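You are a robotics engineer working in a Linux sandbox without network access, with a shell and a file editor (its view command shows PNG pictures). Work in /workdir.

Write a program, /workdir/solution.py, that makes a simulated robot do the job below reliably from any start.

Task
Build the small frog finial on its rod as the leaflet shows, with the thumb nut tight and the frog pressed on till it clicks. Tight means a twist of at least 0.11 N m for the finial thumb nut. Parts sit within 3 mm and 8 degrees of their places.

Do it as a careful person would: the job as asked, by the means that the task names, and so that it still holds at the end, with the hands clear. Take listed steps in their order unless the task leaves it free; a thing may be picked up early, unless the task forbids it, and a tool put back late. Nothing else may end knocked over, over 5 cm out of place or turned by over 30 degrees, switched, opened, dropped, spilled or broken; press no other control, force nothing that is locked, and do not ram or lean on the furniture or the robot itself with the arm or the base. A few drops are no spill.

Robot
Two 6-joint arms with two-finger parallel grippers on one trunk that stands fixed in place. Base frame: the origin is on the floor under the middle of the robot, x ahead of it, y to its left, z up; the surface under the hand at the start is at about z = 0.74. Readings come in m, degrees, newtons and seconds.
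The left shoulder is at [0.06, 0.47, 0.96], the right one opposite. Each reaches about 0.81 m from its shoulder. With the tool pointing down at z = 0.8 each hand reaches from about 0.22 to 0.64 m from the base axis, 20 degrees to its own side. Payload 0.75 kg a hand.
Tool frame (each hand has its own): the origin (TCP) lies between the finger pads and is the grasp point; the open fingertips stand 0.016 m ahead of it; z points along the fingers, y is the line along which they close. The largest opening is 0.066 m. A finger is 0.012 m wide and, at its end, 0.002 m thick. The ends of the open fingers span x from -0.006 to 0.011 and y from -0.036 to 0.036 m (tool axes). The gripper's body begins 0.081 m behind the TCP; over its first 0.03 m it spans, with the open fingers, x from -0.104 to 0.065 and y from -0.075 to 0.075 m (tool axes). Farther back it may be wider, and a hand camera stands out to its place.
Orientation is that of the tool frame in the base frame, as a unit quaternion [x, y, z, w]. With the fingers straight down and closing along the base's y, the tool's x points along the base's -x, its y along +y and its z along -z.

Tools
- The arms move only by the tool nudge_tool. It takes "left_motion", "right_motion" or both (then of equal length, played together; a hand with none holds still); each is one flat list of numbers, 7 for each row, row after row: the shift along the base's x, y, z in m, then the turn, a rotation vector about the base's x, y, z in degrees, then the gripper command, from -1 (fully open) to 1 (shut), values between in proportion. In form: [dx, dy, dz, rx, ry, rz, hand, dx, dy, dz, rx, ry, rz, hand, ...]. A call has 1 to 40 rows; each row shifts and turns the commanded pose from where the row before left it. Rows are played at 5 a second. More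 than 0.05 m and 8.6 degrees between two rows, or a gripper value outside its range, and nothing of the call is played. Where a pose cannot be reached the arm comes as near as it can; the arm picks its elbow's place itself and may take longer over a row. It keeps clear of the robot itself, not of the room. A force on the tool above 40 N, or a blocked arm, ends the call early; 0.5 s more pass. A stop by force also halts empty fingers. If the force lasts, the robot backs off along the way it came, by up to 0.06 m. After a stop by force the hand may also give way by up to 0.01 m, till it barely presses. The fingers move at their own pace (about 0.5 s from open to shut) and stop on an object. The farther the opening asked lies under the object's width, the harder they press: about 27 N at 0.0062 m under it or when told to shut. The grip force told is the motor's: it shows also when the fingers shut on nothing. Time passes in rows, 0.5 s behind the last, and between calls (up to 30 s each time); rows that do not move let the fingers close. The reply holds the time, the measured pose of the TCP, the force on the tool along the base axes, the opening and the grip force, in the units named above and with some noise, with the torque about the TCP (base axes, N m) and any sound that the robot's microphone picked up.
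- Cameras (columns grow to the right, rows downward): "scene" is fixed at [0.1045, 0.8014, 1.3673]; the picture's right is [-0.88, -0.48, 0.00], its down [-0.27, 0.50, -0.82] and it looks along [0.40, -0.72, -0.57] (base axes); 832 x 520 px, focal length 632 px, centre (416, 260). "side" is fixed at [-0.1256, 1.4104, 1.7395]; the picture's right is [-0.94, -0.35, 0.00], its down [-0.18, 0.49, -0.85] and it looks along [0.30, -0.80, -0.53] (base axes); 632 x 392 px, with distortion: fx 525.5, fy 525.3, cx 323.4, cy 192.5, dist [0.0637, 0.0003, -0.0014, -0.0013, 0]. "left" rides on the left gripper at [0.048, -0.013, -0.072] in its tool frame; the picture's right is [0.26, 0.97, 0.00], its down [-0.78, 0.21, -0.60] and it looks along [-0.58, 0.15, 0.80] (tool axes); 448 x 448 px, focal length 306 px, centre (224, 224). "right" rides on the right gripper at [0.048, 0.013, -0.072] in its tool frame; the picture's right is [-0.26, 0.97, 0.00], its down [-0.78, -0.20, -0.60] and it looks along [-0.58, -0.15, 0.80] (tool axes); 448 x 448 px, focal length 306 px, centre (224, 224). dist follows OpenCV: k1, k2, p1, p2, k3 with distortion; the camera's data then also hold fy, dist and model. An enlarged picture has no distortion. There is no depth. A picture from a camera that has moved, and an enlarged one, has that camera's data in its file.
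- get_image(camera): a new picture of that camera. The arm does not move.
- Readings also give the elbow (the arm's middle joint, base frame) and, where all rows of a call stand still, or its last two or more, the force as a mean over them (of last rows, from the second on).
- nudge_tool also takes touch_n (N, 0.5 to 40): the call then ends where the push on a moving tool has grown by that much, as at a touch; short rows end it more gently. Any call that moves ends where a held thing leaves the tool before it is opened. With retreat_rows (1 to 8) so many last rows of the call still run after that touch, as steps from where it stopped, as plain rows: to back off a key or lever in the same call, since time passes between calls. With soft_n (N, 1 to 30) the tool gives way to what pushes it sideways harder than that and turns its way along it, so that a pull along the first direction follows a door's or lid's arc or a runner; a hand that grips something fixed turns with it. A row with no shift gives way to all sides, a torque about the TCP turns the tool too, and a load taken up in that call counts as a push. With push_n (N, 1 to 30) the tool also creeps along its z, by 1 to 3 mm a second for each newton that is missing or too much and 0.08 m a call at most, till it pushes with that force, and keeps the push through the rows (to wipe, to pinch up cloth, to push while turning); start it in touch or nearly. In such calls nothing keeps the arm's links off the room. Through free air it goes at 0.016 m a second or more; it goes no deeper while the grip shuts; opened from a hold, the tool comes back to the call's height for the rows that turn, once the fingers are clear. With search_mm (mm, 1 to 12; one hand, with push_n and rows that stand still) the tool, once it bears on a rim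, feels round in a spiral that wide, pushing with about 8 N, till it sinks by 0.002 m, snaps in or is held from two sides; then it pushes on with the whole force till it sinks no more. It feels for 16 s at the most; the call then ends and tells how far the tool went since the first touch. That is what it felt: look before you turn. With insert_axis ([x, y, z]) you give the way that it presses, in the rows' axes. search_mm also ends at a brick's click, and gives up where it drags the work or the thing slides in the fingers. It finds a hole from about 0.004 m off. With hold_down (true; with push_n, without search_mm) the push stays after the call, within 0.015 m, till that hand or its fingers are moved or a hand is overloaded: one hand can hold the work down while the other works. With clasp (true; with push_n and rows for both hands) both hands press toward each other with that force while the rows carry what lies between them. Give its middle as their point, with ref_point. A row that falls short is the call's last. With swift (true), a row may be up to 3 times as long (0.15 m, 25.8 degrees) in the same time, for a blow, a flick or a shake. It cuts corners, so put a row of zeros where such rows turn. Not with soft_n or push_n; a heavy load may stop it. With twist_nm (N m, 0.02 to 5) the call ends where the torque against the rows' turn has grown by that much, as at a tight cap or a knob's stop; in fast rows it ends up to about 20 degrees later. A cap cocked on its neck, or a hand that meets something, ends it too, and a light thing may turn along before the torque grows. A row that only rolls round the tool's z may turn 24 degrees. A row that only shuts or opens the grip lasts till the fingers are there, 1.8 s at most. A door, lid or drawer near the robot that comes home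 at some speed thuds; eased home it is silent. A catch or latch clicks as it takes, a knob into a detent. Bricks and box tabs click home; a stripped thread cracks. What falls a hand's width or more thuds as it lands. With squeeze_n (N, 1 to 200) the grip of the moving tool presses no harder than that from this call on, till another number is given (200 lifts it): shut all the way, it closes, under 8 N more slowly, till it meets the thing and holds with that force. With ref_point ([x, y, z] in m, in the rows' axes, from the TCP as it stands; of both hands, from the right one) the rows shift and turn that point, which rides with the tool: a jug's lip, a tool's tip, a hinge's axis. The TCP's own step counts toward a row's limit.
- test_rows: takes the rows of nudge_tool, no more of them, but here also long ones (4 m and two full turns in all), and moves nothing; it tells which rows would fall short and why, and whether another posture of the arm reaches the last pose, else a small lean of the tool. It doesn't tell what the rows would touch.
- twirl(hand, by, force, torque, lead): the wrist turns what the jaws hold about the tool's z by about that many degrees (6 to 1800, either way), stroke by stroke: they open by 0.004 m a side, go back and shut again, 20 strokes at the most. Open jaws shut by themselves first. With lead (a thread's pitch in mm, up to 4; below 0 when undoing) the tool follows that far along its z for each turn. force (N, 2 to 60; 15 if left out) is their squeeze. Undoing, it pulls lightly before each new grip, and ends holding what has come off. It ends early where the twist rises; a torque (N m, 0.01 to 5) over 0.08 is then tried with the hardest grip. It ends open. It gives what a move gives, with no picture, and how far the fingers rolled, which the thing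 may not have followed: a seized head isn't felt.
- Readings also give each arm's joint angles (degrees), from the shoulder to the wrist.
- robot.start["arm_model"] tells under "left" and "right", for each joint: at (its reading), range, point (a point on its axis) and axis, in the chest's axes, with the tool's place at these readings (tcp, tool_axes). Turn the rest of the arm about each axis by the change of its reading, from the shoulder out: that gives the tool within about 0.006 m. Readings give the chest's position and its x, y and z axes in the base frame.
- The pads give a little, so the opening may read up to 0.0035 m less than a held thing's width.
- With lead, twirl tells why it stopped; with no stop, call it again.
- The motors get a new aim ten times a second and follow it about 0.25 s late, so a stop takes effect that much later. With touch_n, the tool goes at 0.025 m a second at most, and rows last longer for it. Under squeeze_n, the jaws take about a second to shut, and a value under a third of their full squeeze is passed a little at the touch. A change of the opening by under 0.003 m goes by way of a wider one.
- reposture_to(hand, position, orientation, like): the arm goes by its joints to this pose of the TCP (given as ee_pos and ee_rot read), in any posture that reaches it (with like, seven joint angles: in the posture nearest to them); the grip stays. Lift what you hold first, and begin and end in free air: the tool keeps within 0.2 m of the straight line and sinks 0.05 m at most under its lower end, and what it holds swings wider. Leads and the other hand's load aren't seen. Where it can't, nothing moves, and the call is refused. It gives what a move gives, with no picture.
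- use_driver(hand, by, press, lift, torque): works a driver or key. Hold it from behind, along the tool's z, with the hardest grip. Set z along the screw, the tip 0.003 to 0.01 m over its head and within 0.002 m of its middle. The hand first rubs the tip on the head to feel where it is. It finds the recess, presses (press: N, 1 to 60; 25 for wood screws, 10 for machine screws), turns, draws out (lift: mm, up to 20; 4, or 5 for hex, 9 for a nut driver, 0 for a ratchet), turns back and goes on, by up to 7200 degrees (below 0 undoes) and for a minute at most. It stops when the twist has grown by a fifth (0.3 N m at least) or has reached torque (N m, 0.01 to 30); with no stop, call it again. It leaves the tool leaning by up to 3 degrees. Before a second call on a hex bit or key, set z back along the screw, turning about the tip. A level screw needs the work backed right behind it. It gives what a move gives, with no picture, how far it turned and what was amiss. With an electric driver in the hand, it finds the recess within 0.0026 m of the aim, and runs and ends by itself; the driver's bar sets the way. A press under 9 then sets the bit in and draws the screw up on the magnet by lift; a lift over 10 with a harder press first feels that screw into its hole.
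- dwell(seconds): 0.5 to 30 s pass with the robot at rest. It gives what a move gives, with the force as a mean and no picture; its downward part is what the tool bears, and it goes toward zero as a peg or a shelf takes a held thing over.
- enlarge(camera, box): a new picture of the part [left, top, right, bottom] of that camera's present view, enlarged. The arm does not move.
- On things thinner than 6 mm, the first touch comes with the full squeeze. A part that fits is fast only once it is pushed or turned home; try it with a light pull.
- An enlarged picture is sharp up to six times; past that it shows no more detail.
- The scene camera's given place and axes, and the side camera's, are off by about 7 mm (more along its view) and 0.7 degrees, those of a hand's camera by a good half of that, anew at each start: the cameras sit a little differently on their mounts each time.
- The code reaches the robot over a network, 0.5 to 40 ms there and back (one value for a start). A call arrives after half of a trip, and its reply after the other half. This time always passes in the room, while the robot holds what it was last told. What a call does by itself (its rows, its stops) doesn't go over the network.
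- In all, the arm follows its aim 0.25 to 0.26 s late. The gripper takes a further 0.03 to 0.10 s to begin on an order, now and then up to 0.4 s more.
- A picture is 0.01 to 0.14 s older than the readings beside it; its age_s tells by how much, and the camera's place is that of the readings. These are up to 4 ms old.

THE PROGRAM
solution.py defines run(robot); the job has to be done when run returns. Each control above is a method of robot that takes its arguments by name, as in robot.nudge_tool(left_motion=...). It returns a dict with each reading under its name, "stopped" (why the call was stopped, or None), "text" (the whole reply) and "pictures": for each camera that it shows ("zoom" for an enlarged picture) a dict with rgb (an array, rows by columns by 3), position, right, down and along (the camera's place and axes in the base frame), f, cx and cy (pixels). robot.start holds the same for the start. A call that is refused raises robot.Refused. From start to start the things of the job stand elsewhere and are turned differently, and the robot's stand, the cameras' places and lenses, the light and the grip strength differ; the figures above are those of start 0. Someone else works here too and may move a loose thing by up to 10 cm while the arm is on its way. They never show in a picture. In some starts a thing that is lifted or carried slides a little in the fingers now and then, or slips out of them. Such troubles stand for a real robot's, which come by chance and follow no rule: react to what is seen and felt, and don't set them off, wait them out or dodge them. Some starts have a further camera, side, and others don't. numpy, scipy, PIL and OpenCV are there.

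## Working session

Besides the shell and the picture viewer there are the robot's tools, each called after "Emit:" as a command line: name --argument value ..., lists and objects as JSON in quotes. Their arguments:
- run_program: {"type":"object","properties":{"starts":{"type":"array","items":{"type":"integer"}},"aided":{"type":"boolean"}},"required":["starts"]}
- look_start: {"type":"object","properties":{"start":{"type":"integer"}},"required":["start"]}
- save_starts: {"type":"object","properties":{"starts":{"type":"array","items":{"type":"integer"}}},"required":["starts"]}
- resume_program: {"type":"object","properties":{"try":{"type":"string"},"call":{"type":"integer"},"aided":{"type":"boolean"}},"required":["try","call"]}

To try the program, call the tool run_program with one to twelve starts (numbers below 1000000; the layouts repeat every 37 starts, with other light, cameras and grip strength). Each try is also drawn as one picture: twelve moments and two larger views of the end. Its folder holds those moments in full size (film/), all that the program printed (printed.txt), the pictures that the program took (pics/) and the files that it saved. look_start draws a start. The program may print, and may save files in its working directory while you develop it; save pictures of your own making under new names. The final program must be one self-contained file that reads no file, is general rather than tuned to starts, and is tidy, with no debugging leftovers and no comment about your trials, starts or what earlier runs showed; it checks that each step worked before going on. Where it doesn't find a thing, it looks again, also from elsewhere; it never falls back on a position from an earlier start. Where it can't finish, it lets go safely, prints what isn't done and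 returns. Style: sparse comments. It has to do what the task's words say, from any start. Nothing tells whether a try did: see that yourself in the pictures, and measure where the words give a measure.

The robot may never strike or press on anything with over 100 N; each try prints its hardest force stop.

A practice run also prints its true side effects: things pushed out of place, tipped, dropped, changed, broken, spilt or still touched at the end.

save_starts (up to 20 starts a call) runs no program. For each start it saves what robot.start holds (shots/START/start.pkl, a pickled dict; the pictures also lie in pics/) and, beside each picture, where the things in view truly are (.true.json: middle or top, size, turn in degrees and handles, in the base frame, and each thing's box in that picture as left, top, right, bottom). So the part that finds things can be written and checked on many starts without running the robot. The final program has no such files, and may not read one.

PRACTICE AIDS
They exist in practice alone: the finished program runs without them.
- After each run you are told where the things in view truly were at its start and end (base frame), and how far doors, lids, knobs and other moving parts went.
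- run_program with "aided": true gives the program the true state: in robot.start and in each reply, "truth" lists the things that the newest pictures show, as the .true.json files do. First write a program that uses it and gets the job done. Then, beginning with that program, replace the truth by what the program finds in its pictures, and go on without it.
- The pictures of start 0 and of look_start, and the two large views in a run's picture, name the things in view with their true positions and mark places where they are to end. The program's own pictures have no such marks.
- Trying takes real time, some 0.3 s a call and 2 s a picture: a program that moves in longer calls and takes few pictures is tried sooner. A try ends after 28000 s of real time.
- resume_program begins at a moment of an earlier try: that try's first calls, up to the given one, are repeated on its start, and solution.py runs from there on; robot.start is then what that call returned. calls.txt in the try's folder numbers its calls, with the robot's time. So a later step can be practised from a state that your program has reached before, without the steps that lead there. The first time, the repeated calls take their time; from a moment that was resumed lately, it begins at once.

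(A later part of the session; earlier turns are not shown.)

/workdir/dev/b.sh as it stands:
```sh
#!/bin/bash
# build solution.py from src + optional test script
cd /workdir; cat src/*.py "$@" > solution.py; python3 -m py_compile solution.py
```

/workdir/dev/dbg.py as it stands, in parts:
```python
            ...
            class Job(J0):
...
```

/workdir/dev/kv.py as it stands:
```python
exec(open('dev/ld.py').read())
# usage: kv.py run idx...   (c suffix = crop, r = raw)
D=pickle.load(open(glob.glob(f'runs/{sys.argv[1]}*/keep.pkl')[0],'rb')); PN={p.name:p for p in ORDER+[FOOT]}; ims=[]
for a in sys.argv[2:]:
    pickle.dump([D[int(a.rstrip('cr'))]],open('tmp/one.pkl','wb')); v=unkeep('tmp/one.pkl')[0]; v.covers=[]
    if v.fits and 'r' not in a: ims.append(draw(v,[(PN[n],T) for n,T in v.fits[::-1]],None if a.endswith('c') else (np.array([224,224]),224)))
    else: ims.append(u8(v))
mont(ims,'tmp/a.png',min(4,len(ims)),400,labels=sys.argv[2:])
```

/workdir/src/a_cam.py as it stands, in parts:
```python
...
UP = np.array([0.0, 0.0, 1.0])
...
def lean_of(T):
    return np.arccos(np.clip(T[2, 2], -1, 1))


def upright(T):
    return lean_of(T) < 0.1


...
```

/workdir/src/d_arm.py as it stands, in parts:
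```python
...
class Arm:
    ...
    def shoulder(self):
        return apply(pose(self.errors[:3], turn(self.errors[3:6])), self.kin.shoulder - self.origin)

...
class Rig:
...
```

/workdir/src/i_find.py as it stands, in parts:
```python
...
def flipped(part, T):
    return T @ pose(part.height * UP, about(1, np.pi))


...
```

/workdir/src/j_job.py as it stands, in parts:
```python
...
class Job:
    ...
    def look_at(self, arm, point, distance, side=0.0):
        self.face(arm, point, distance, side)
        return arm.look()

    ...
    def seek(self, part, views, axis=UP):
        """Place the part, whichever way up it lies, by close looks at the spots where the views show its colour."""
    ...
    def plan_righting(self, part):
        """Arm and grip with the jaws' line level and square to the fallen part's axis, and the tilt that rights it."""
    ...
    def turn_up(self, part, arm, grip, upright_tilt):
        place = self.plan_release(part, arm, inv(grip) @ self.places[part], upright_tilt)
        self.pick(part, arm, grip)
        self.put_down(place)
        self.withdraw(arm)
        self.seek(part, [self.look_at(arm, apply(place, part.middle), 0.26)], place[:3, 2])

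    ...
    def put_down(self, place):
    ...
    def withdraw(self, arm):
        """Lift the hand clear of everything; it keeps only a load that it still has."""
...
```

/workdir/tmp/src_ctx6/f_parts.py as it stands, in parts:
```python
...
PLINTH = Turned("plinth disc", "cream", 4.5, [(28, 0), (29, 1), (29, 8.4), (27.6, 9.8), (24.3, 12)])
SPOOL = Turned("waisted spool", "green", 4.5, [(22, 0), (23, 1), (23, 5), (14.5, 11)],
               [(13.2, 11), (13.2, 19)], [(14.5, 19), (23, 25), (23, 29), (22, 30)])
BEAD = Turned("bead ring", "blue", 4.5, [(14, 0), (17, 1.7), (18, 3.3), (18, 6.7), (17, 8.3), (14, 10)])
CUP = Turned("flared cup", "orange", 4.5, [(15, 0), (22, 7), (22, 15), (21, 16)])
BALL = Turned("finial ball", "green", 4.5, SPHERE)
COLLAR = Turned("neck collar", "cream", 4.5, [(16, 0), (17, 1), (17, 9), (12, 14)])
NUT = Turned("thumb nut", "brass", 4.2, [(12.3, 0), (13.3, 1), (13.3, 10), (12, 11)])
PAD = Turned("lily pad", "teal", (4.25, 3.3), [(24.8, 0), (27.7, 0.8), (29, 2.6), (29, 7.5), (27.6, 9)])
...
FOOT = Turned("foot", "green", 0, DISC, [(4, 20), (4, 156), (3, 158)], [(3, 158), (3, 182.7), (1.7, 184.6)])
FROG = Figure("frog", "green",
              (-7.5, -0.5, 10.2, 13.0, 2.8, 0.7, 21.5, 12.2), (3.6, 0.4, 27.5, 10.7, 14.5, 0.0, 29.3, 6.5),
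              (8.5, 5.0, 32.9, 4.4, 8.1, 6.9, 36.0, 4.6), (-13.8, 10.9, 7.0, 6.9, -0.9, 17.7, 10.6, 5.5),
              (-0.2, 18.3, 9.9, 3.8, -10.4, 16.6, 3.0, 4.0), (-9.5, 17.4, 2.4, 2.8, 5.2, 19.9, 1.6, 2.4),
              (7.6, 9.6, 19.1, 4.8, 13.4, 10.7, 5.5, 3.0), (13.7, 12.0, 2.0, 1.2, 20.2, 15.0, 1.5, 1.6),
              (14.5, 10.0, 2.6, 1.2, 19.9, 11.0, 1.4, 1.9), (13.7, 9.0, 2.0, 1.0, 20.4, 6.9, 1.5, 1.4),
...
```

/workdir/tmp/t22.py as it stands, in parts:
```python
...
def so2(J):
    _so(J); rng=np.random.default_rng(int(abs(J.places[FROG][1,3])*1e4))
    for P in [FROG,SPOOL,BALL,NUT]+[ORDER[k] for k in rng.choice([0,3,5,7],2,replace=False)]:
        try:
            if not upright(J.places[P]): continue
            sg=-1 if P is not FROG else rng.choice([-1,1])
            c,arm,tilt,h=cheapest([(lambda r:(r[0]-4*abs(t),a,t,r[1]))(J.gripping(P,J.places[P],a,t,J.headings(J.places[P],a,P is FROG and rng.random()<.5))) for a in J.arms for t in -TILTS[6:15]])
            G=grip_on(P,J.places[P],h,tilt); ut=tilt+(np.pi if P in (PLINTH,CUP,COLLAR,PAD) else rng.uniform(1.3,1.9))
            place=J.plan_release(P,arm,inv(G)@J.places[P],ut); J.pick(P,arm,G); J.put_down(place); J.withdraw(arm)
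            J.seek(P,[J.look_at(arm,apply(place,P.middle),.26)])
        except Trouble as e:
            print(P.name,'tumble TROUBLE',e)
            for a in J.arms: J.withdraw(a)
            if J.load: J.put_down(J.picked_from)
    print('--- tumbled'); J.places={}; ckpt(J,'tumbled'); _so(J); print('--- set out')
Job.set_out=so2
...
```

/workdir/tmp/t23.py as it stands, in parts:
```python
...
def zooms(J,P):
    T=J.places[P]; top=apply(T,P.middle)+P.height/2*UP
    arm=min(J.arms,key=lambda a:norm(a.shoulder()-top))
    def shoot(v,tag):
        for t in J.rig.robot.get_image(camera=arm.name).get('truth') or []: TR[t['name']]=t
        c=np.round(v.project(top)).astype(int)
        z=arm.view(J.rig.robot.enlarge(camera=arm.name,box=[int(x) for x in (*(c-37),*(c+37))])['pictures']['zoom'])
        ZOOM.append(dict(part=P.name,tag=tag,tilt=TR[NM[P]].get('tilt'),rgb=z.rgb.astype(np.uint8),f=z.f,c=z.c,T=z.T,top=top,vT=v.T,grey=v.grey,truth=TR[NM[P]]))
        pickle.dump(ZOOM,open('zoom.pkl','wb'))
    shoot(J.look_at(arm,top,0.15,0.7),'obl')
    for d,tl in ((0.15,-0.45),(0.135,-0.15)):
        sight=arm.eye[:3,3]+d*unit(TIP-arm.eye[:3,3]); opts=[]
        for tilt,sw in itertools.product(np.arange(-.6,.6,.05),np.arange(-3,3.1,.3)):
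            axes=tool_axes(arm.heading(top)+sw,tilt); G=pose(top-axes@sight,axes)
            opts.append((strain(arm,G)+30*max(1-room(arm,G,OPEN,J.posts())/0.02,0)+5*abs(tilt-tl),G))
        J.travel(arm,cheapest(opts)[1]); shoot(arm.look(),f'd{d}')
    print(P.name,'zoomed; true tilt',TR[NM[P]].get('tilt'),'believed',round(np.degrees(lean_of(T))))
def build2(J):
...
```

Emit:
run_program --starts '[80,157,150,122,166,90]'

```text
start 80: the program ran to its end; ended at 1292 s after 721 calls; force stops 0; side effects: none; picture: runs/044_start80/film.png
truly, at the start (base frame, m): weighted finial foot middle [0.57, 0.251, 0.841], turned -176.0 degrees; plinth disc middle [0.39, -0.277, 0.755], turned 126.0 degrees; waisted spool middle [0.611, -0.058, 0.764], turned -7.0 degrees; bead ring middle [0.509, 0.046, 0.754], turned -153.0 degrees; flared cup middle [0.544, -0.228, 0.757], turned 96.0 degrees; finial ball middle [0.324, 0.267, 0.774], turned -172.0 degrees; neck collar middle [0.427, 0.158, 0.756], turned -156.0 degrees; lily pad middle [0.314, -0.004, 0.753], turned -1.0 degrees; finial thumb nut middle [0.596, 0.117, 0.754], turned 176.0 degrees; little frog middle [0.374, -0.144, 0.768], turned -63.0 degrees; finial project board middle [0.462, -0.031, 0.744], turned -91.0 degrees
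truly, at the end (base frame, m): weighted finial foot middle [0.572, 0.251, 0.841], turned -178.0 degrees; plinth disc middle [0.572, 0.251, 0.775], turned 178.0 degrees; waisted spool middle [0.572, 0.251, 0.796], turned 48.0 degrees; bead ring middle [0.573, 0.25, 0.816], turned -136.0 degrees; flared cup middle [0.573, 0.251, 0.829], turned -163.0 degrees; finial ball middle [0.572, 0.25, 0.862], turned -162.0 degrees; neck collar middle [0.572, 0.25, 0.894], turned -137.0 degrees; lily pad middle [0.572, 0.251, 0.916], turned 38.0 degrees; finial thumb nut middle [0.572, 0.251, 0.906], turned 37.0 degrees; little frog middle [0.573, 0.251, 0.941], turned 69.0 degrees
Attempt 1 with the plinth disc: the plinth disc is not in the hand.
Attempt 1 with the finial ball: the finial ball is not in the hand.
Attempt 1 with the thumb nut: the thumb nut is not seen where it was.
Attempt 1 with the lily pad: the lily pad is not in the hand.
The finial is built, with the thumb nut tight and the frog clicked on.
calls 546 time 1292.4 cpu 116 real 1785

start 157: the program ran to its end; ended at 784 s after 532 calls; force stops 0; side effects: none; picture: runs/044_start157/film.png
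truly, at the start (base frame, m): weighted finial foot middle [0.478, 0.046, 0.841], turned 47.0 degrees; plinth disc middle [0.506, -0.231, 0.755], turned -41.0 degrees; waisted spool middle [0.429, 0.175, 0.764], turned -174.0 degrees; bead ring middle [0.361, 0.155, 0.754], turned 93.0 degrees; flared cup middle [0.481, -0.105, 0.757], turned -111.0 degrees; finial ball middle [0.28, 0.174, 0.774], turned -126.0 degrees; neck collar middle [0.363, 0.087, 0.756], turned -103.0 degrees; lily pad middle [0.28, 0.002, 0.753], turned -95.0 degrees; finial thumb nut middle [0.336, 0.329, 0.754], turned 162.0 degrees; little frog middle [0.42, -0.222, 0.768], turned -37.0 degrees; finial project board middle [0.414, 0.046, 0.744], turned -89.0 degrees; finial leaflet middle [0.719, 0.118, 0.873], turned -90.0 degrees
truly, at the end (base frame, m): weighted finial foot middle [0.475, 0.046, 0.841], turned 42.0 degrees; plinth disc middle [0.475, 0.046, 0.775], turned -112.0 degrees; waisted spool middle [0.475, 0.046, 0.796], turned 173.0 degrees; bead ring middle [0.475, 0.046, 0.816], turned -167.0 degrees; flared cup middle [0.474, 0.046, 0.829], turned -79.0 degrees; finial ball middle [0.475, 0.046, 0.862], turned -82.0 degrees; neck collar middle [0.475, 0.046, 0.894], turned -94.0 degrees; lily pad middle [0.475, 0.046, 0.916], turned -61.0 degrees; finial thumb nut middle [0.475, 0.046, 0.906], turned 162.0 degrees; little frog middle [0.476, 0.045, 0.941], turned 44.0 degrees
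The finial is built, with the thumb nut tight and the frog clicked on.
calls 434 time 783.9 cpu 28 real 1057

start 150: the program ran to its end; ended at 876 s after 567 calls; force stops 0; side effects: none; picture: runs/044_start150/film.png
truly, at the start (base frame, m): weighted finial foot middle [0.408, -0.09, 0.841], turned 176.0 degrees; plinth disc middle [0.469, -0.284, 0.755], turned -108.0 degrees; waisted spool middle [0.656, 0.126, 0.764], turned -136.0 degrees; bead ring middle [0.525, 0.239, 0.754], turned -98.0 degrees; flared cup middle [0.531, -0.04, 0.757], turned -100.0 degrees; finial ball middle [0.614, -0.051, 0.774], turned -145.0 degrees; neck collar middle [0.463, -0.2, 0.756], turned -87.0 degrees; lily pad middle [0.402, 0.066, 0.753], turned 13.0 degrees; finial thumb nut middle [0.527, -0.209, 0.754], turned 78.0 degrees; little frog middle [0.566, -0.318, 0.768], turned 125.0 degrees; finial project board middle [0.515, -0.032, 0.744], turned -90.0 degrees
truly, at the end (base frame, m): weighted finial foot middle [0.41, -0.089, 0.841], turned 176.0 degrees; plinth disc middle [0.41, -0.089, 0.775], turned -71.0 degrees; waisted spool middle [0.41, -0.089, 0.796], turned -167.0 degrees; bead ring middle [0.409, -0.088, 0.816], turned -42.0 degrees; flared cup middle [0.41, -0.089, 0.829], turned -117.0 degrees; finial ball middle [0.41, -0.089, 0.862], turned -171.0 degrees; neck collar middle [0.41, -0.089, 0.894], turned 12.0 degrees; lily pad middle [0.41, -0.089, 0.916], turned 4.0 degrees; finial thumb nut middle [0.41, -0.089, 0.906], turned 12.0 degrees; little frog middle [0.41, -0.088, 0.941], turned 137.0 degrees
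Attempt 1 with the thumb nut: the thumb nut is not seen where it was.
The finial is built, with the thumb nut tight and the frog clicked on.
calls 450 time 875.6 cpu 53 real 1215

start 122: the program ran to its end; ended at 915 s after 660 calls; force stops 0; side effects: none; picture: runs/044_start122/film.png
truly, at the start (base frame, m): weighted finial foot middle [0.502, -0.006, 0.841], turned 150.0 degrees; plinth disc middle [0.516, -0.252, 0.755], turned 85.0 degrees; waisted spool middle [0.269, 0.158, 0.764], turned -25.0 degrees; bead ring middle [0.385, 0.0, 0.754], turned -2.0 degrees; flared cup middle [0.326, -0.13, 0.757], turned -128.0 degrees; finial ball middle [0.439, 0.213, 0.774], turned 166.0 degrees; neck collar middle [0.307, -0.239, 0.756], turned 6.0 degrees; lily pad middle [0.314, 0.036, 0.753], turned 166.0 degrees; finial thumb nut middle [0.299, 0.292, 0.754], turned 95.0 degrees; little frog middle [0.315, -0.054, 0.768], turned 42.0 degrees; finial project board middle [0.417, 0.007, 0.744], turned -90.0 degrees
truly, at the end (base frame, m): weighted finial foot middle [0.507, -0.015, 0.841], turned 137.0 degrees; plinth disc middle [0.507, -0.015, 0.775], turned 122.0 degrees; waisted spool middle [0.507, -0.015, 0.796], turned -78.0 degrees; bead ring middle [0.507, -0.014, 0.816], turned 9.0 degrees; flared cup middle [0.507, -0.015, 0.829], turned 122.0 degrees; finial ball middle [0.507, -0.015, 0.862], turned -88.0 degrees; neck collar middle [0.507, -0.015, 0.894], turned 128.0 degrees; lily pad middle [0.507, -0.015, 0.916], turned -123.0 degrees; finial thumb nut middle [0.507, -0.015, 0.906], turned 168.0 degrees; little frog middle [0.508, -0.014, 0.941], turned 135.0 degrees
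The finial is built, with the thumb nut tight and the frog clicked on.
calls 565 time 915.2 cpu 28 real 1447

start 166: the program ran to its end; ended at 1192 s after 755 calls; force stops 0; side effects: none; picture: runs/044_start166/film.png
truly, at the start (base frame, m): weighted finial foot middle [0.518, -0.061, 0.841], turned -24.0 degrees; plinth disc middle [0.376, -0.231, 0.755], turned 68.0 degrees; waisted spool middle [0.496, 0.145, 0.764], turned 164.0 degrees; bead ring middle [0.558, 0.08, 0.754], turned -144.0 degrees; flared cup middle [0.317, -0.033, 0.757], turned 110.0 degrees; finial ball middle [0.283, 0.094, 0.774], turned 160.0 degrees; neck collar middle [0.496, 0.073, 0.756], turned 43.0 degrees; lily pad middle [0.278, 0.188, 0.753], turned -21.0 degrees; finial thumb nut middle [0.351, 0.217, 0.754], turned 145.0 degrees; little frog middle [0.282, -0.197, 0.768], turned 115.0 degrees; finial project board middle [0.414, 0.097, 0.744], turned -89.0 degrees
truly, at the end (base frame, m): weighted finial foot middle [0.519, -0.06, 0.841], turned -25.0 degrees; plinth disc middle [0.519, -0.059, 0.775], turned 11.0 degrees; waisted spool middle [0.519, -0.06, 0.796], turned 127.0 degrees; bead ring middle [0.519, -0.059, 0.816], turned 172.0 degrees; flared cup middle [0.519, -0.059, 0.829], turned 87.0 degrees; finial ball middle [0.519, -0.06, 0.862], turned 129.0 degrees; neck collar middle [0.52, -0.059, 0.894], turned -49.0 degrees; lily pad middle [0.519, -0.06, 0.916], turned -58.0 degrees; finial thumb nut middle [0.519, -0.06, 0.906], turned 57.0 degrees; little frog middle [0.518, -0.06, 0.941], turned -48.0 degrees
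Attempt 1 with the waisted spool: the waisted spool is not seen in the hand as it was gripped.
Attempt 1 with the flared cup: the flared cup is not seen in the hand as it was gripped.
The finial is built, with the thumb nut tight and the frog clicked on.
calls 603 time 1192.3 cpu 66 real 1671

start 90: the program ran to its end; ended at 883 s after 575 calls; force stops 0; side effects: none; picture: runs/044_start90/film.png
truly, at the start (base frame, m): weighted finial foot middle [0.411, -0.02, 0.841], turned 3.0 degrees; plinth disc middle [0.346, -0.19, 0.755], turned -143.0 degrees; waisted spool middle [0.543, 0.187, 0.764], turned -155.0 degrees; bead ring middle [0.488, 0.081, 0.754], turned -122.0 degrees; flared cup middle [0.396, -0.315, 0.757], turned -106.0 degrees; finial ball middle [0.263, 0.014, 0.774], turned -154.0 degrees; neck collar middle [0.429, -0.246, 0.756], turned 0.0 degrees; lily pad middle [0.299, 0.196, 0.753], turned 159.0 degrees; finial thumb nut middle [0.287, 0.274, 0.754], turned 7.0 degrees; little frog middle [0.257, -0.199, 0.768], turned -100.0 degrees; finial project board middle [0.42, 0.015, 0.744], turned -90.0 degrees; finial leaflet middle [0.729, -0.055, 0.873], turned -95.0 degrees
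truly, at the end (base frame, m): weighted finial foot middle [0.412, -0.019, 0.841], turned 3.0 degrees; plinth disc middle [0.411, -0.019, 0.775], turned -122.0 degrees; waisted spool middle [0.412, -0.019, 0.796], turned 180.0 degrees; bead ring middle [0.412, -0.019, 0.816], turned -78.0 degrees; flared cup middle [0.412, -0.019, 0.829], turned -81.0 degrees; finial ball middle [0.412, -0.02, 0.862], turned -171.0 degrees; neck collar middle [0.412, -0.019, 0.894], turned -13.0 degrees; lily pad middle [0.412, -0.019, 0.916], turned 109.0 degrees; finial thumb nut middle [0.412, -0.019, 0.906], turned -136.0 degrees; little frog middle [0.412, -0.018, 0.941], turned 143.0 degrees
Attempt 1 with the bead ring: the bead ring is not seen where it was.
The finial is built, with the thumb nut tight and the frog clicked on.
calls 458 time 882.7 cpu 50 real 1097
```

```bash
cd /workdir; cp solution.py tmp/sol_044.py; awk '/mount thumb nut/{f=1} /mount lily/{exit} f' runs/044_start122/log.txt | grep -v "push miss" | awk '/twist/{printf "%s ", $4; next} {print ""; print}' | grep -v '^$' | cut -c1-150 | sed -n '10,120p'
```

```text
 176   403.1    fit in_hand thumb nut [53] 0.84 [-0.1  0.1  0.1] [ 0.3 -0.2  0. ] gap 25.2
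 178   406.4 slide_down  0.5672
 179   408.1 let_go 0.9486
 181   410.5 rise_on_rod thumb nut
 181   410.5 seen_on_rod thumb nut
 182   412.6    fit refit foot [54] 0.64 [0.2 0.1 0. ] [ 0.  0. -0.] gap 65.9
 182   412.6    fit seen_on_rod thumb nut [54] 0.74 [-0.2 -0.2  1.2] [ 0. -0. -0.] gap 65.9
 182   412.6   -> seen_on_rod [ 85.3 -14.6 908.2]
 182   412.6   -> rise_on_rod 0.0072
 182   412.6 rise_on_rod thumb nut
 182   412.6 seen_on_rod thumb nut
 183   413.8    fit refit foot [55] 0.74 [-0.2 -0.2  0. ] [ 0. -0. -0.] gap 65.9
 183   413.8    fit seen_on_rod thumb nut [55] 0.75 [-0.2 -0.   1.3] [-0. -0. -0.] gap 65.9
 183   413.8   -> seen_on_rod [ 85.1 -14.7 908.3]
 183   413.8   -> rise_on_rod 0.0073
 183   413.8 run_down right 0.3927 0.0073
 188   427.1    fit see_nut thumb nut [56] 0.61 [-0.4 -0.2  0.2] [ 0. -0. -0.] gap 35.9
0.089 0.072 
 204   446.1    fit see_nut thumb nut [57] 0.63 [-0.2 -0.3  0.2] [ 0. -0. -0.] gap 35.7
0.093 0.115 
 216   460.9    fit see_nut thumb nut [58] 0.67 [ 0.1 -0.2  0.2] [ 0. -0. -0.] gap 36.3
0.009 0.104 
 227   474.9    fit see_nut thumb nut [59] 0.67 [-0.2 -0.1  0. ] [ 0. -0. -0.] gap 36.0
0.125 0.076 
 238   488.9    fit see_nut thumb nut [60] 0.64 [ 0.  -0.1  0. ] [ 0. -0.  0.] gap 35.7
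0.047 0.08 
 251   504.2    fit see_nut thumb nut [61] 0.68 [ 0.2 -0.   0.1] [ 0. -0.  0.] gap 35.8
0.056 0.084 
 265   521.6    fit see_nut thumb nut [62] 0.62 [-0.   0.  -0.2] [ 0. -0. -0.] gap 35.7
0.039 0.084 
 277   535.8    fit see_nut thumb nut [63] 0.64 [-0.1  0.1  0.1] [ 0.  0. -0.] gap 36.2
0.087 
 288   549.1    REPLY nudge_tool stopped in row 3 (right hand): the held thing left the tool; the commanded pose is now the measured one ['stopped in 
0.044 
 292   553.0    fit see_nut thumb nut [64] 0.65 [0.4 0.  0.2] [ 0. -0.  0.] gap 35.9
0.081 0.107 
 309   573.2    nofix 65
 309   573.2    fit see_nut thumb nut [65] 0.69 [-0.4 -0.   0. ] [ 0. -0.  0.] gap 36.1
0.088 0.08 
 318   584.5    nofix 66
 318   584.5    fit see_nut thumb nut [66] 0.65 [-0.1 -0.1 -0. ] [ 0. -0.  0.] gap 36.4
0.104 0.055 
 333   601.9    nofix 67
 333   601.9    fit see_nut thumb nut [67] 0.64 [-0.1 -0.1  0. ] [0. 0. 0.] gap 35.7
0.016 0.07 
 347   618.2    nofix 68
 347   618.2    fit see_nut thumb nut [68] 0.66 [ 0.1 -0.  -0. ] [ 0. -0.  0.] gap 36.2
0.051 0.031 
 361   635.2    nofix 69
 361   635.2    fit see_nut thumb nut [69] 0.64 [0.  0.3 0.1] [ 0. -0.  0.] gap 35.9
0.072 0.051 
 373   650.0    nofix 70
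 373   650.0    fit see_nut thumb nut [70] 0.64 [ 0.  -0.3  0.1] [ 0. -0.  0.] gap 36.4
0.049 0.116 
 386   665.7    nofix 71
 386   665.7    fit see_nut thumb nut [71] 0.64 [-0.1  0.1  0.1] [0. 0. 0.] gap 35.6
0.072 0.079 
 397   679.5    nofix 72
 397   679.5    fit see_nut thumb nut [72] 0.67 [-0.1 -0.5  0.2] [ 0. -0.  0.] gap 35.7
0.037 0.051 
 416   702.8    fit see_nut thumb nut [73] 0.66 [ 0.5  0.5 -0.1] [ 0. -0. -0.] gap 35.8
0.067 0.003 
 431   720.5    fit see_nut thumb nut [74] 0.69 [ 0.   0.1 -0.2] [ 0.  0. -0.] gap 35.5
0.056 0.073 
 445   737.9    fit see_nut thumb nut [75] 0.69 [ 0.2  0.  -0. ] [ 0. -0. -0.] gap 35.8
0.048 0.066 
 457   751.3    fit see_nut thumb nut [76] 0.68 [-0.1 -0.1 -0.1] [ 0.  0. -0.] gap 35.6
0.082 
 462   757.9 tighten right 0.3927
 464   760.1    fit see_nut thumb nut [77] 0.66 [-0.   0.2  0.1] [ 0. -0.  0.] gap 36.4
0.036 -0.006 0.045 0.078 -0.004 0.053 
 474   770.5    fit see_nut thumb nut [78] 0.69 [0.  0.2 0.1] [ 0.  0. -0.] gap 35.7
0.037 -0.008 0.041 -0.006 0.07 0.007 
 485   782.1    fit see_nut thumb nut [79] 0.64 [ 0.  -0.3 -0. ] [ 0. -0. -0.] gap 35.8
0.007 0.005 0.017 
 492   789.4    fit see_nut thumb nut [80] 0.62 [ 2.7 -3.9 -0.2] [0. 0. 0.] gap 35.9
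-0.003 0.068 0.053 0.052 0.119 0.191 
 504   802.4    fit see_nut thumb nut [81] 0.65 [ 0.5 -1.  -0.1] [0. 0. 0.] gap 36.2
0.048 0.055 0.093 0.172 0.213 0.263 
 518   816.9 rise_on_rod thumb nut
 518   816.9 seen_on_rod thumb nut
 519   819.5    fit refit foot [82] 0.81 [ 2.  -2.4 -0. ] [ 0. -0.  0.] gap 65.8
 519   819.5    fit seen_on_rod thumb nut [82] 0.79 [-0.2 -0.1 -6.4] [ 0. -0.  0.] gap 65.8
 519   819.5   -> seen_on_rod [ 90.  -23.  900.7]
 519   819.5   -> rise_on_rod -0.0004
```

```bash
cd /workdir && grep -B7 -A3 "TROUBLE in" runs/044_start166/log.txt | cut -c1-170 | head -60; grep -E "in_hand" runs/044_start166/log.txt | awk '{printf "%s:%s ", $6, $(NF-10)}' | head -c 1500; echo; grep -h -E "ends_swapped|any_pose" runs/044_*/log.txt | cut -c1-200
```

```text
  64   168.2    fit check_rod plinth disc [25] 0.0 [0. 0. 0.] [0. 0. 0.] gap 44.9
  64   168.2    fit check_rod foot [25] 0.58 [-0.1  0.1  0. ] [0. 0. 0.] gap 44.9
  64   168.2 hover 
  67   172.5    fit in_hand waisted spool [26] 0.92 [ 0.1  0.  -0. ] [-0. -0.  0.] gap 44.9
  68   174.3    push miss [1.6 1.5 6.4] F [5.  5.  6.3]
  69   176.1    push miss [ 3.8  2.8 11. ] F [ 6.   6.9 12.4]
  70   177.6    fit in_hand waisted spool [27] 0.32 [-4.2 -2.2  4. ] [-1.1  2.3 -0. ] gap 44.9
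  70   177.6 TROUBLE in thread the waisted spool is not seen in the hand as it was gripped
  70   177.6 recover waisted spool 
  70   177.6 withdraw left
  72   179.7 withdraw right
--
 167   434.5    fit check_rod plinth disc [59] 0.0 [0. 0. 0.] [0. 0. 0.] gap 42.6
 167   434.5    fit check_rod foot [59] 0.47 [-0.1 -0.2  0. ] [ 0.  0. -0.] gap 42.6
 167   434.5 hover 
 172   441.2    fit in_hand flared cup [60] 0.91 [ 0. -0. -0.] [-0.  0. -0.] gap 42.6
 173   443.1    push miss [1.3 1.3 6.8] F [3.8 2.9 7.7]
 174   444.8    push miss [ 2.9  2.6 11.2] F [ 6.8  6.2 12.9]
 175   446.3    fit in_hand flared cup [61] 0.35 [ 2.9  2.1 -2.6] [-1.2  1.4 -0. ] gap 42.7
 175   446.3 TROUBLE in thread the flared cup is not seen in the hand as it was gripped
 175   446.3 recover flared cup 
 175   446.3 withdraw left
 177   448.5 withdraw right
disc:0.87 disc:[-0. disc:0.84 spool:0.92 spool:spool spool:0.92 spool:0.32 spool:[ spool:[44] spool:[0.1 ring:0.9 ring:0.83 ring:0.83 cup:[58] cup:0.92 cup:[60] cup:0.35 cup:[76] cup:0.92 cup:[ ball:[ ball:[83] ball:ball ball:0.6 ball:[ collar:[93] collar:[94] collar:[ nut:[ nut:[103] nut:0.85 pad:[141] pad:[142] pad:[143] [147]:[147] [148]:[148] [149]:frog 
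 207   509.2    any_pose thumb nut [ 20. -80. 749.] [70, 71, 72] (array([ 22.3, -79.7, 749. ]), 0) [(0.88, 180), (0.88, 180), (0.88, 180), (0.88, 180)]
 207   509.2 ends_swapped thumb nut right [0. 0. 1.]
 207   509.2   -> ends_swapped False
  97   271.9    any_pose waisted spool [-52. -52. 749.] [36, 37, 38] (array([-49.2, -51.9, 749. ]), 0) [(0.75, 180), (0.75, 179), (0.75, 179), (0.75, 179)]
  97   271.9 ends_swapped waisted spool left [0. 0. 1.]
  98   288.4   -> ends_swapped False
 202   539.4    any_pose flared cup [ -96. -128.  749.] [70, 71, 72] (array([ -99.1, -131. ,  749. ]), 0) [(0.85, 0), (0.85, 0), (0.85, 0), (0.85, 0)]
  66   217.0    any_pose plinth disc [-44.   0. 749.] [30, 31, 32] (array([-46.1,   2.1, 749. ]), 0) [(0.81, 1), (0.81, 1), (0.79, 0), (0.66, 179)]
 222   603.2    any_pose finial ball [-144.  292.  749.] [78, 79, 80] (array([-146.9,  296.4,  749. ]), 0) [(0.76, 180), (0.76, 180), (0.76, 180), (0.76, 180)]
 222   603.2 ends_swapped finial ball left [0. 0. 1.]
 224   619.4   -> ends_swapped False
 296   811.0    any_pose thumb nut [ 60. 148. 749.] [109, 110, 111] (array([ 64.5, 145.3, 749. ]), 0) [(0.82, 179), (0.82, 179), (0.82, 179), (0.82, 179)]
 296   811.0 ends_swapped thumb nut left [0. 0. 1.]
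 296   811.0   -> ends_swapped False
 491  1168.0    any_pose lily pad [-152.   32.  749.] [155, 156, 157] (array([-151.1,   29.1,  749. ]), 0) [(0.85, 0), (0.84, 0), (0.84, 0), (0.84, 0)]
  93   249.6    any_pose bead ring [ 88. -24. 749.] [40, 41, 42] (array([ 88.6, -23.6, 749. ]), 0) [(0.88, 178), (0.88, 178), (0.88, 178), (0.88, 178)]
  93   249.6 ends_swapped bead ring right [0. 0. 1.]
  94   256.8   -> ends_swapped False
```

```bash
cd /workdir && grep -E "thread|hover|push miss|in_hand|check_rod (foot|.* 0\.[4-9])|seen_on_rod .*\[|nofix" runs/044_start166/log.txt | grep -v -- "->" | cut -c1-130 | sed -n '1,75p'; python3 dev/kv.py 044_start166 25 26 27 27c 59 60 61 61c
```

```text
  24    80.7    fit in_hand plinth disc [15] 0.87 [ 0.2 -0.7  0. ] [-0.2 -0.4  0.1] gap 55.2
  24    80.7 thread 0.3491
  27    90.1    fit in_hand plinth disc [16] 0.87 [-0.  -0.1  0. ] [ 0.  -0.2 -0. ] gap 55.2
  27    90.1    fit check_rod foot [16] 0.76 [-0.4 -0.2 -0. ] [ 0.  0. -0.] gap 55.2
  27    90.1 hover 
  28    91.7    fit in_hand plinth disc [17] 0.84 [-0.  0.  0.] [ 0.   0.1 -0. ] gap 55.2
  29    93.6    push miss [ 0.2 -0.9  0.3] F [ 6.5  7.3 -0.8]
  30    95.1    push miss [-0.5 -0.5 -1.9] F [2.8 1.5 1. ]
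  31    96.6    push miss [-1.  -0.5  1.1] F [2.  1.6 0.5]
  32    98.7    push miss [-1.2  0.2  6.2] F [0.1 0.8 0.7]
  33   101.2    push miss [-1.3  0.1  6.2] F [1.5 1.  0.4]
  36   107.5    fit seen_on_rod plinth disc [18] 0.62 [-0.3  0.2 -5.2] [ 0. -0. -0.] gap 65.9
  39   119.9    nofix 20
  50   136.8    push miss [-1.3  2.  -0.2] F [-4.5  5.8  4.4]
  61   162.1    fit in_hand waisted spool [24] 0.92 [-0.  -0.4 -0.5] [ 0.1  0.2 -0. ] gap 44.9
  61   162.1 thread 0.3927
  64   168.2    fit in_hand waisted spool [25] 0.91 [-0.1 -0.1  0.1] [-0. -0. -0.] gap 44.9
  64   168.2    fit check_rod foot [25] 0.58 [-0.1  0.1  0. ] [0. 0. 0.] gap 44.9
  64   168.2 hover 
  67   172.5    fit in_hand waisted spool [26] 0.92 [ 0.1  0.  -0. ] [-0. -0.  0.] gap 44.9
  68   174.3    push miss [1.6 1.5 6.4] F [5.  5.  6.3]
  69   176.1    push miss [ 3.8  2.8 11. ] F [ 6.   6.9 12.4]
  70   177.6    fit in_hand waisted spool [27] 0.32 [-4.2 -2.2  4. ] [-1.1  2.3 -0. ] gap 44.9
  70   177.6 TROUBLE in thread the waisted spool is not seen in the hand as it was gripped
  86   229.9    push miss [0.1 0.1 3.9] F [-1.9 -4.   1.9]
 107   312.1    fit in_hand waisted spool [43] 0.92 [ 0.2 -0.3 -0.1] [ 0.3 -0.2  0. ] gap 44.8
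 107   312.1 thread 0.3927
 110   318.2    fit in_hand waisted spool [44] 0.91 [-0.  -0.1  0.1] [-0.  -0.1  0. ] gap 44.8
 110   318.2    fit check_rod foot [44] 0.7 [-0.1 -0.3 -0. ] [0. 0. 0.] gap 44.8
 110   318.2 hover 
 111   319.9    fit in_hand waisted spool [45] 0.89 [0.1 0.  0. ] [ 0.1 -0.1 -0. ] gap 44.8
 112   321.5    push miss [-0.6 -0.2  1.1] F [-1.7 -2.1 -1.2]
 113   323.1    push miss [-0.6  0.   5.1] F [ 0.9 -0.3  0.7]
 114   325.0    push miss [-1.   0.   6.6] F [0.4 0.3 1.4]
 115   327.3    push miss [-0.2  0.3  5.8] F [0.4 0.1 0.4]
 116   330.8    push miss [-1.4 -0.5  5.8] F [1.  0.  1.2]
 119   336.7    fit seen_on_rod waisted spool [46] 0.81 [ 0.2  0.  -1.1] [ 0.  0. -0.] gap 65.6
 121   349.2    nofix 47
 122   351.0    nofix 48
 132   366.3    push miss [ 0.6 -0.4  2.1] F [-4.5  5.9  2.5]
 137   382.4    nofix 51
 143   390.3    fit in_hand bead ring [52] 0.9 [-0.2 -0.2 -0.7] [ 0.4 -0.1  0. ] gap 34.5
 143   390.3 thread 0.3491
 145   395.1    fit in_hand bead ring [53] 0.83 [-0.1 -0.1 -0. ] [0.9 0.1 0. ] gap 34.5
 145   395.1    fit check_rod foot [53] 0.82 [-0.3 -0.2  0. ] [0. 0. 0.] gap 34.5
 145   395.1 hover 
 148   399.0    fit in_hand bead ring [54] 0.83 [ 0.2  0.1 -0.2] [-0.1 -0.1  0. ] gap 34.5
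 149   400.7    push miss [-1.2  0.7  1.5] F [0.7 0.1 1.8]
 150   402.2    push miss [-1.2  0.5  1. ] F [0.8 0.6 1.8]
 151   403.9    push miss [-1.1 -0.1  1.5] F [-0.2 -0.1  1.9]
 152   406.0    push miss [-1.2  0.2  1.6] F [-0.3  0.2  0.8]
 153   408.3    push miss [-1.8 -0.1  1.8] F [1.  0.8 1.5]
 156   414.6    fit seen_on_rod bead ring [55] 0.64 [-0.5  0.4 -5.6] [ 0. -0. -0.] gap 66.1
 165   429.0    fit in_hand flared cup [58] 0.93 [-0.3 -0.7 -0.2] [-0.1  0.1  0. ] gap 42.6
 165   429.0 thread 0.3491
 167   434.5    fit in_hand flared cup [59] 0.92 [-0.2 -0.1  0.2] [ 0.1  0.  -0. ] gap 42.6
 167   434.5    fit check_rod foot [59] 0.47 [-0.1 -0.2  0. ] [ 0.  0. -0.] gap 42.6
 167   434.5 hover 
 172   441.2    fit in_hand flared cup [60] 0.91 [ 0. -0. -0.] [-0.  0. -0.] gap 42.6
 173   443.1    push miss [1.3 1.3 6.8] F [3.8 2.9 7.7]
 174   444.8    push miss [ 2.9  2.6 11.2] F [ 6.8  6.2 12.9]
 175   446.3    fit in_hand flared cup [61] 0.35 [ 2.9  2.1 -2.6] [-1.2  1.4 -0. ] gap 42.7
 175   446.3 TROUBLE in thread the flared cup is not seen in the hand as it was gripped
 192   503.4    push miss [-0.  -1.1  2.7] F [-2.4 -5.2  6.7]
 212   564.6    fit in_hand flared cup [76] 0.93 [-0.3 -0.5 -0.2] [ 0.7  0.8 -0.1] gap 42.6
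 212   564.6 thread 0.3491
 214   570.1    fit in_hand flared cup [77] 0.92 [-0.2 -0.1  0.2] [ 0.1 -0.  -0. ] gap 42.6
 214   570.1    fit check_rod bead ring [77] 0.7 [-0.4  0.3 -0. ] [-0.  0.  0.] gap 42.6
 214   570.1 hover 
 216   573.0    fit in_hand flared cup [78] 0.89 [ 0.  0. -0.] [ 0.1  0.1 -0. ] gap 42.6
 217   574.8    push miss [ 0.4 -0.8 -0.2] F [0.9 0.9 1.5]
 218   576.3    push miss [-0.7 -0.4  2.5] F [-0.2  1.   1.2]
 219   578.0    push miss [-0.4 -0.8  2.6] F [ 0.3 -0.6  1.5]
 220   580.1    push miss [-0.3 -0.4  2.1] F [ 0.7 -0.3  1.5]
 221   582.7    push miss [-1.2 -0.4  3.2] F [0.1 1.7 1.6]
```

View /workdir/tmp/a.png

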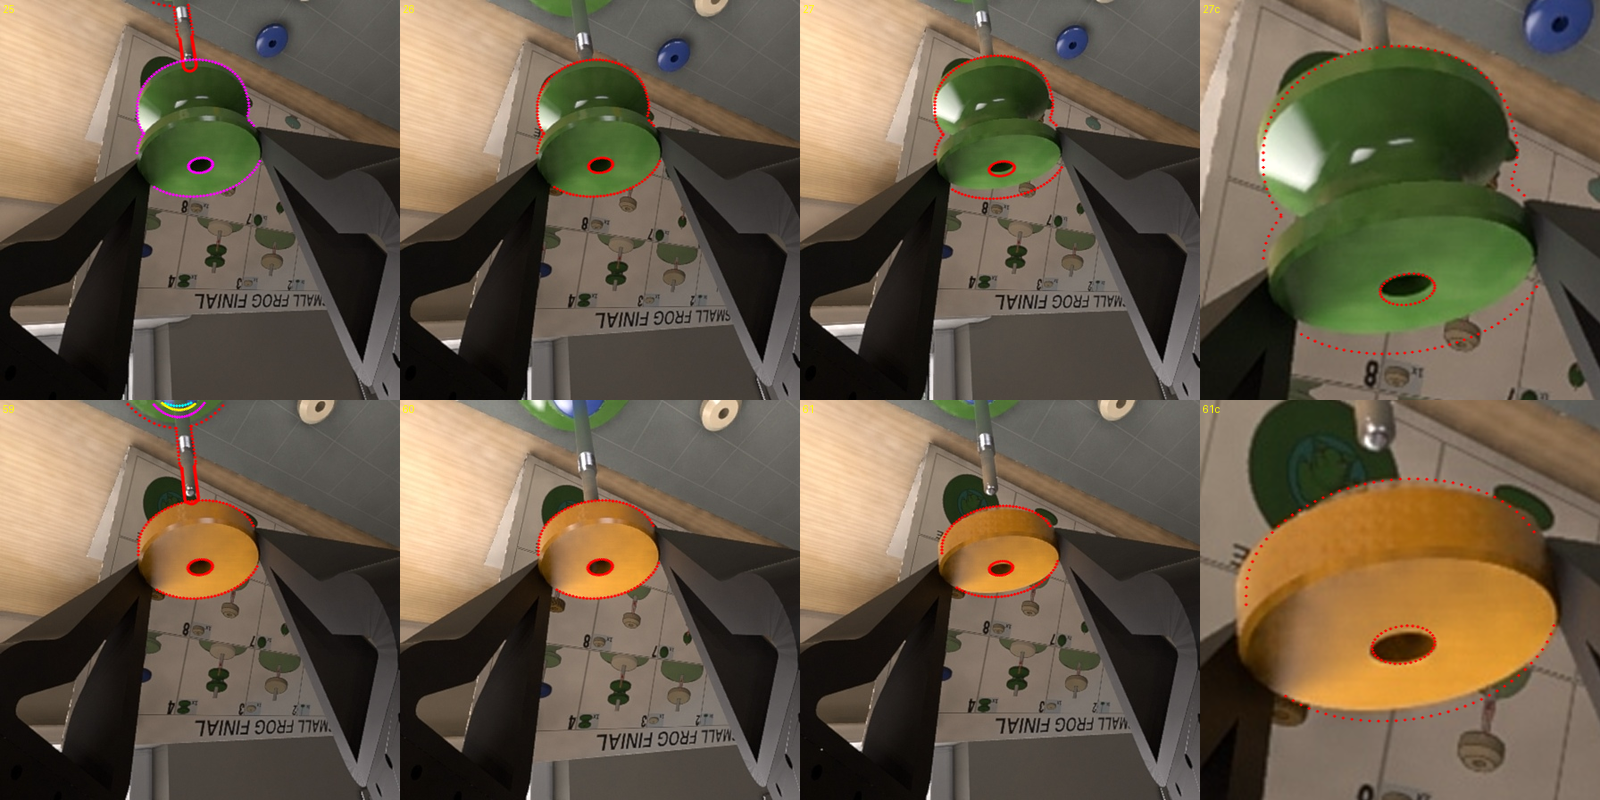

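```bash
cd /workdir && cat > tmp/t24.py <<'E'
TRUE={'plinth disc':PLINTH,'waisted spool':SPOOL,'bead ring':BEAD,'flared cup':CUP,'finial ball':BALL,'neck collar':COLLAR,'finial thumb nut':NUT,'lily pad':PAD,'weighted finial foot':FOOT,'little frog':FROG}
TR={}; NM={v:k for k,v in TRUE.items()}
_c3=Rig.call
def c3(self,control,**k):
    r=_c3(self,control,**k)
    for t in r.get('truth') or []: TR[t['name']]=t
    return r
Rig.call=c3
_seek=Job.seek
def seek2(self,part,views,axis=UP):
    _seek(self,part,views,axis); T=self.places.get(part)
    print('  seek',part.name,None if T is None else round(np.degrees(lean_of(T))),'true',TR.get(NM[part],{}).get('tilt'))
Job.seek=seek2
_so=Job.set_out
def so2(J):
    _so(J); k=int(abs(J.places[FROG][1,3])*1e4)
    es=Job.ends_swapped; Job.ends_swapped=lambda s,p,a,axis: s.places[p][:3,2]@axis<0
    chosen=[BALL,[SPOOL,BEAD][k%2]]
    for P in [NUT]+chosen:
        try:
            if not upright(J.places[P]): J.turn_up(P,*J.plan_righting(P))
            J.places[P]=flipped(P,J.places[P])
            for _ in range(3):
                if P in J.places and not upright(J.places[P]): J.turn_up(P,*J.plan_righting(P))
        except Trouble as e:
            print(P.name,'tumble TROUBLE',e)
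            for a in J.arms: J.withdraw(a)
            if J.load: J.put_down(J.picked_from)
    Job.ends_swapped=es; print('--- tumbled')
    for P in chosen:
        if P in J.places: J.seek(P,[J.look_at(min(J.arms,key=lambda a:norm(a.shoulder()-J.places[P][:3,3])),J.places[P][:3,3],.26)])
Job.set_out=so2
_seat=Job.seat
def seat2(self,part):
    _seat(self,part); print(part.name,'seated, true tilt',TR.get(NM[part],{}).get('tilt'))
Job.seat=seat2
_sc=Job.screw; NS=[0]
def sc2(self,rise):
    NS[0]+=1
    if NS[0]>1 or rise<0.003: raise RuntimeError('screw again / low %f'%rise)
    self.to_do[1:]=[]
    print('nut rise',round(rise*1e3,1),'true tilt',TR[NM[NUT]].get('tilt')); raise KeyError('test over')
Job.screw=sc2
E
dev/b.sh dev/dbg.py tmp/t24.py; grep -c " hover" runs/03[347]*/log.txt runs/044*/log.txt | awk -F: '{s+=$2} END{print "hover",s}'; grep -cE "[0-9] thread " runs/03[347]*/log.txt runs/044*/log.txt | awk -F: '{s+=$2} END{print "thread",s}'; grep -h "TROUBLE in thread" runs/03[347]*/log.txt runs/044*/log.txt | cut -c14-
```

```text
hover 258
thread 256
TROUBLE in thread no free way was found for the left arm
TROUBLE in thread the thumb nut is not seen in the hand as it was gripped
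TROUBLE in thread the left arm was stopped on its way (stopped in row 9 (left hand): the held thing left the tool; the commanded pose is now the measured one)
TROUBLE in thread the left arm was stopped on its way (stopped in row 9 (left hand): the held thing left the tool; the commanded pose is now the measured one)
TROUBLE in thread the right arm was stopped on its way (stopped in row 10 (right hand): the held thing left the tool; the commanded pose is now the measured one)
TROUBLE in thread the left arm was stopped on its way (stopped in row 9 (left hand): the held thing left the tool; the commanded pose is now the measured one)
TROUBLE in thread the waisted spool is not seen in the hand as it was gripped
TROUBLE in thread the flared cup is not seen in the hand as it was gripped
```

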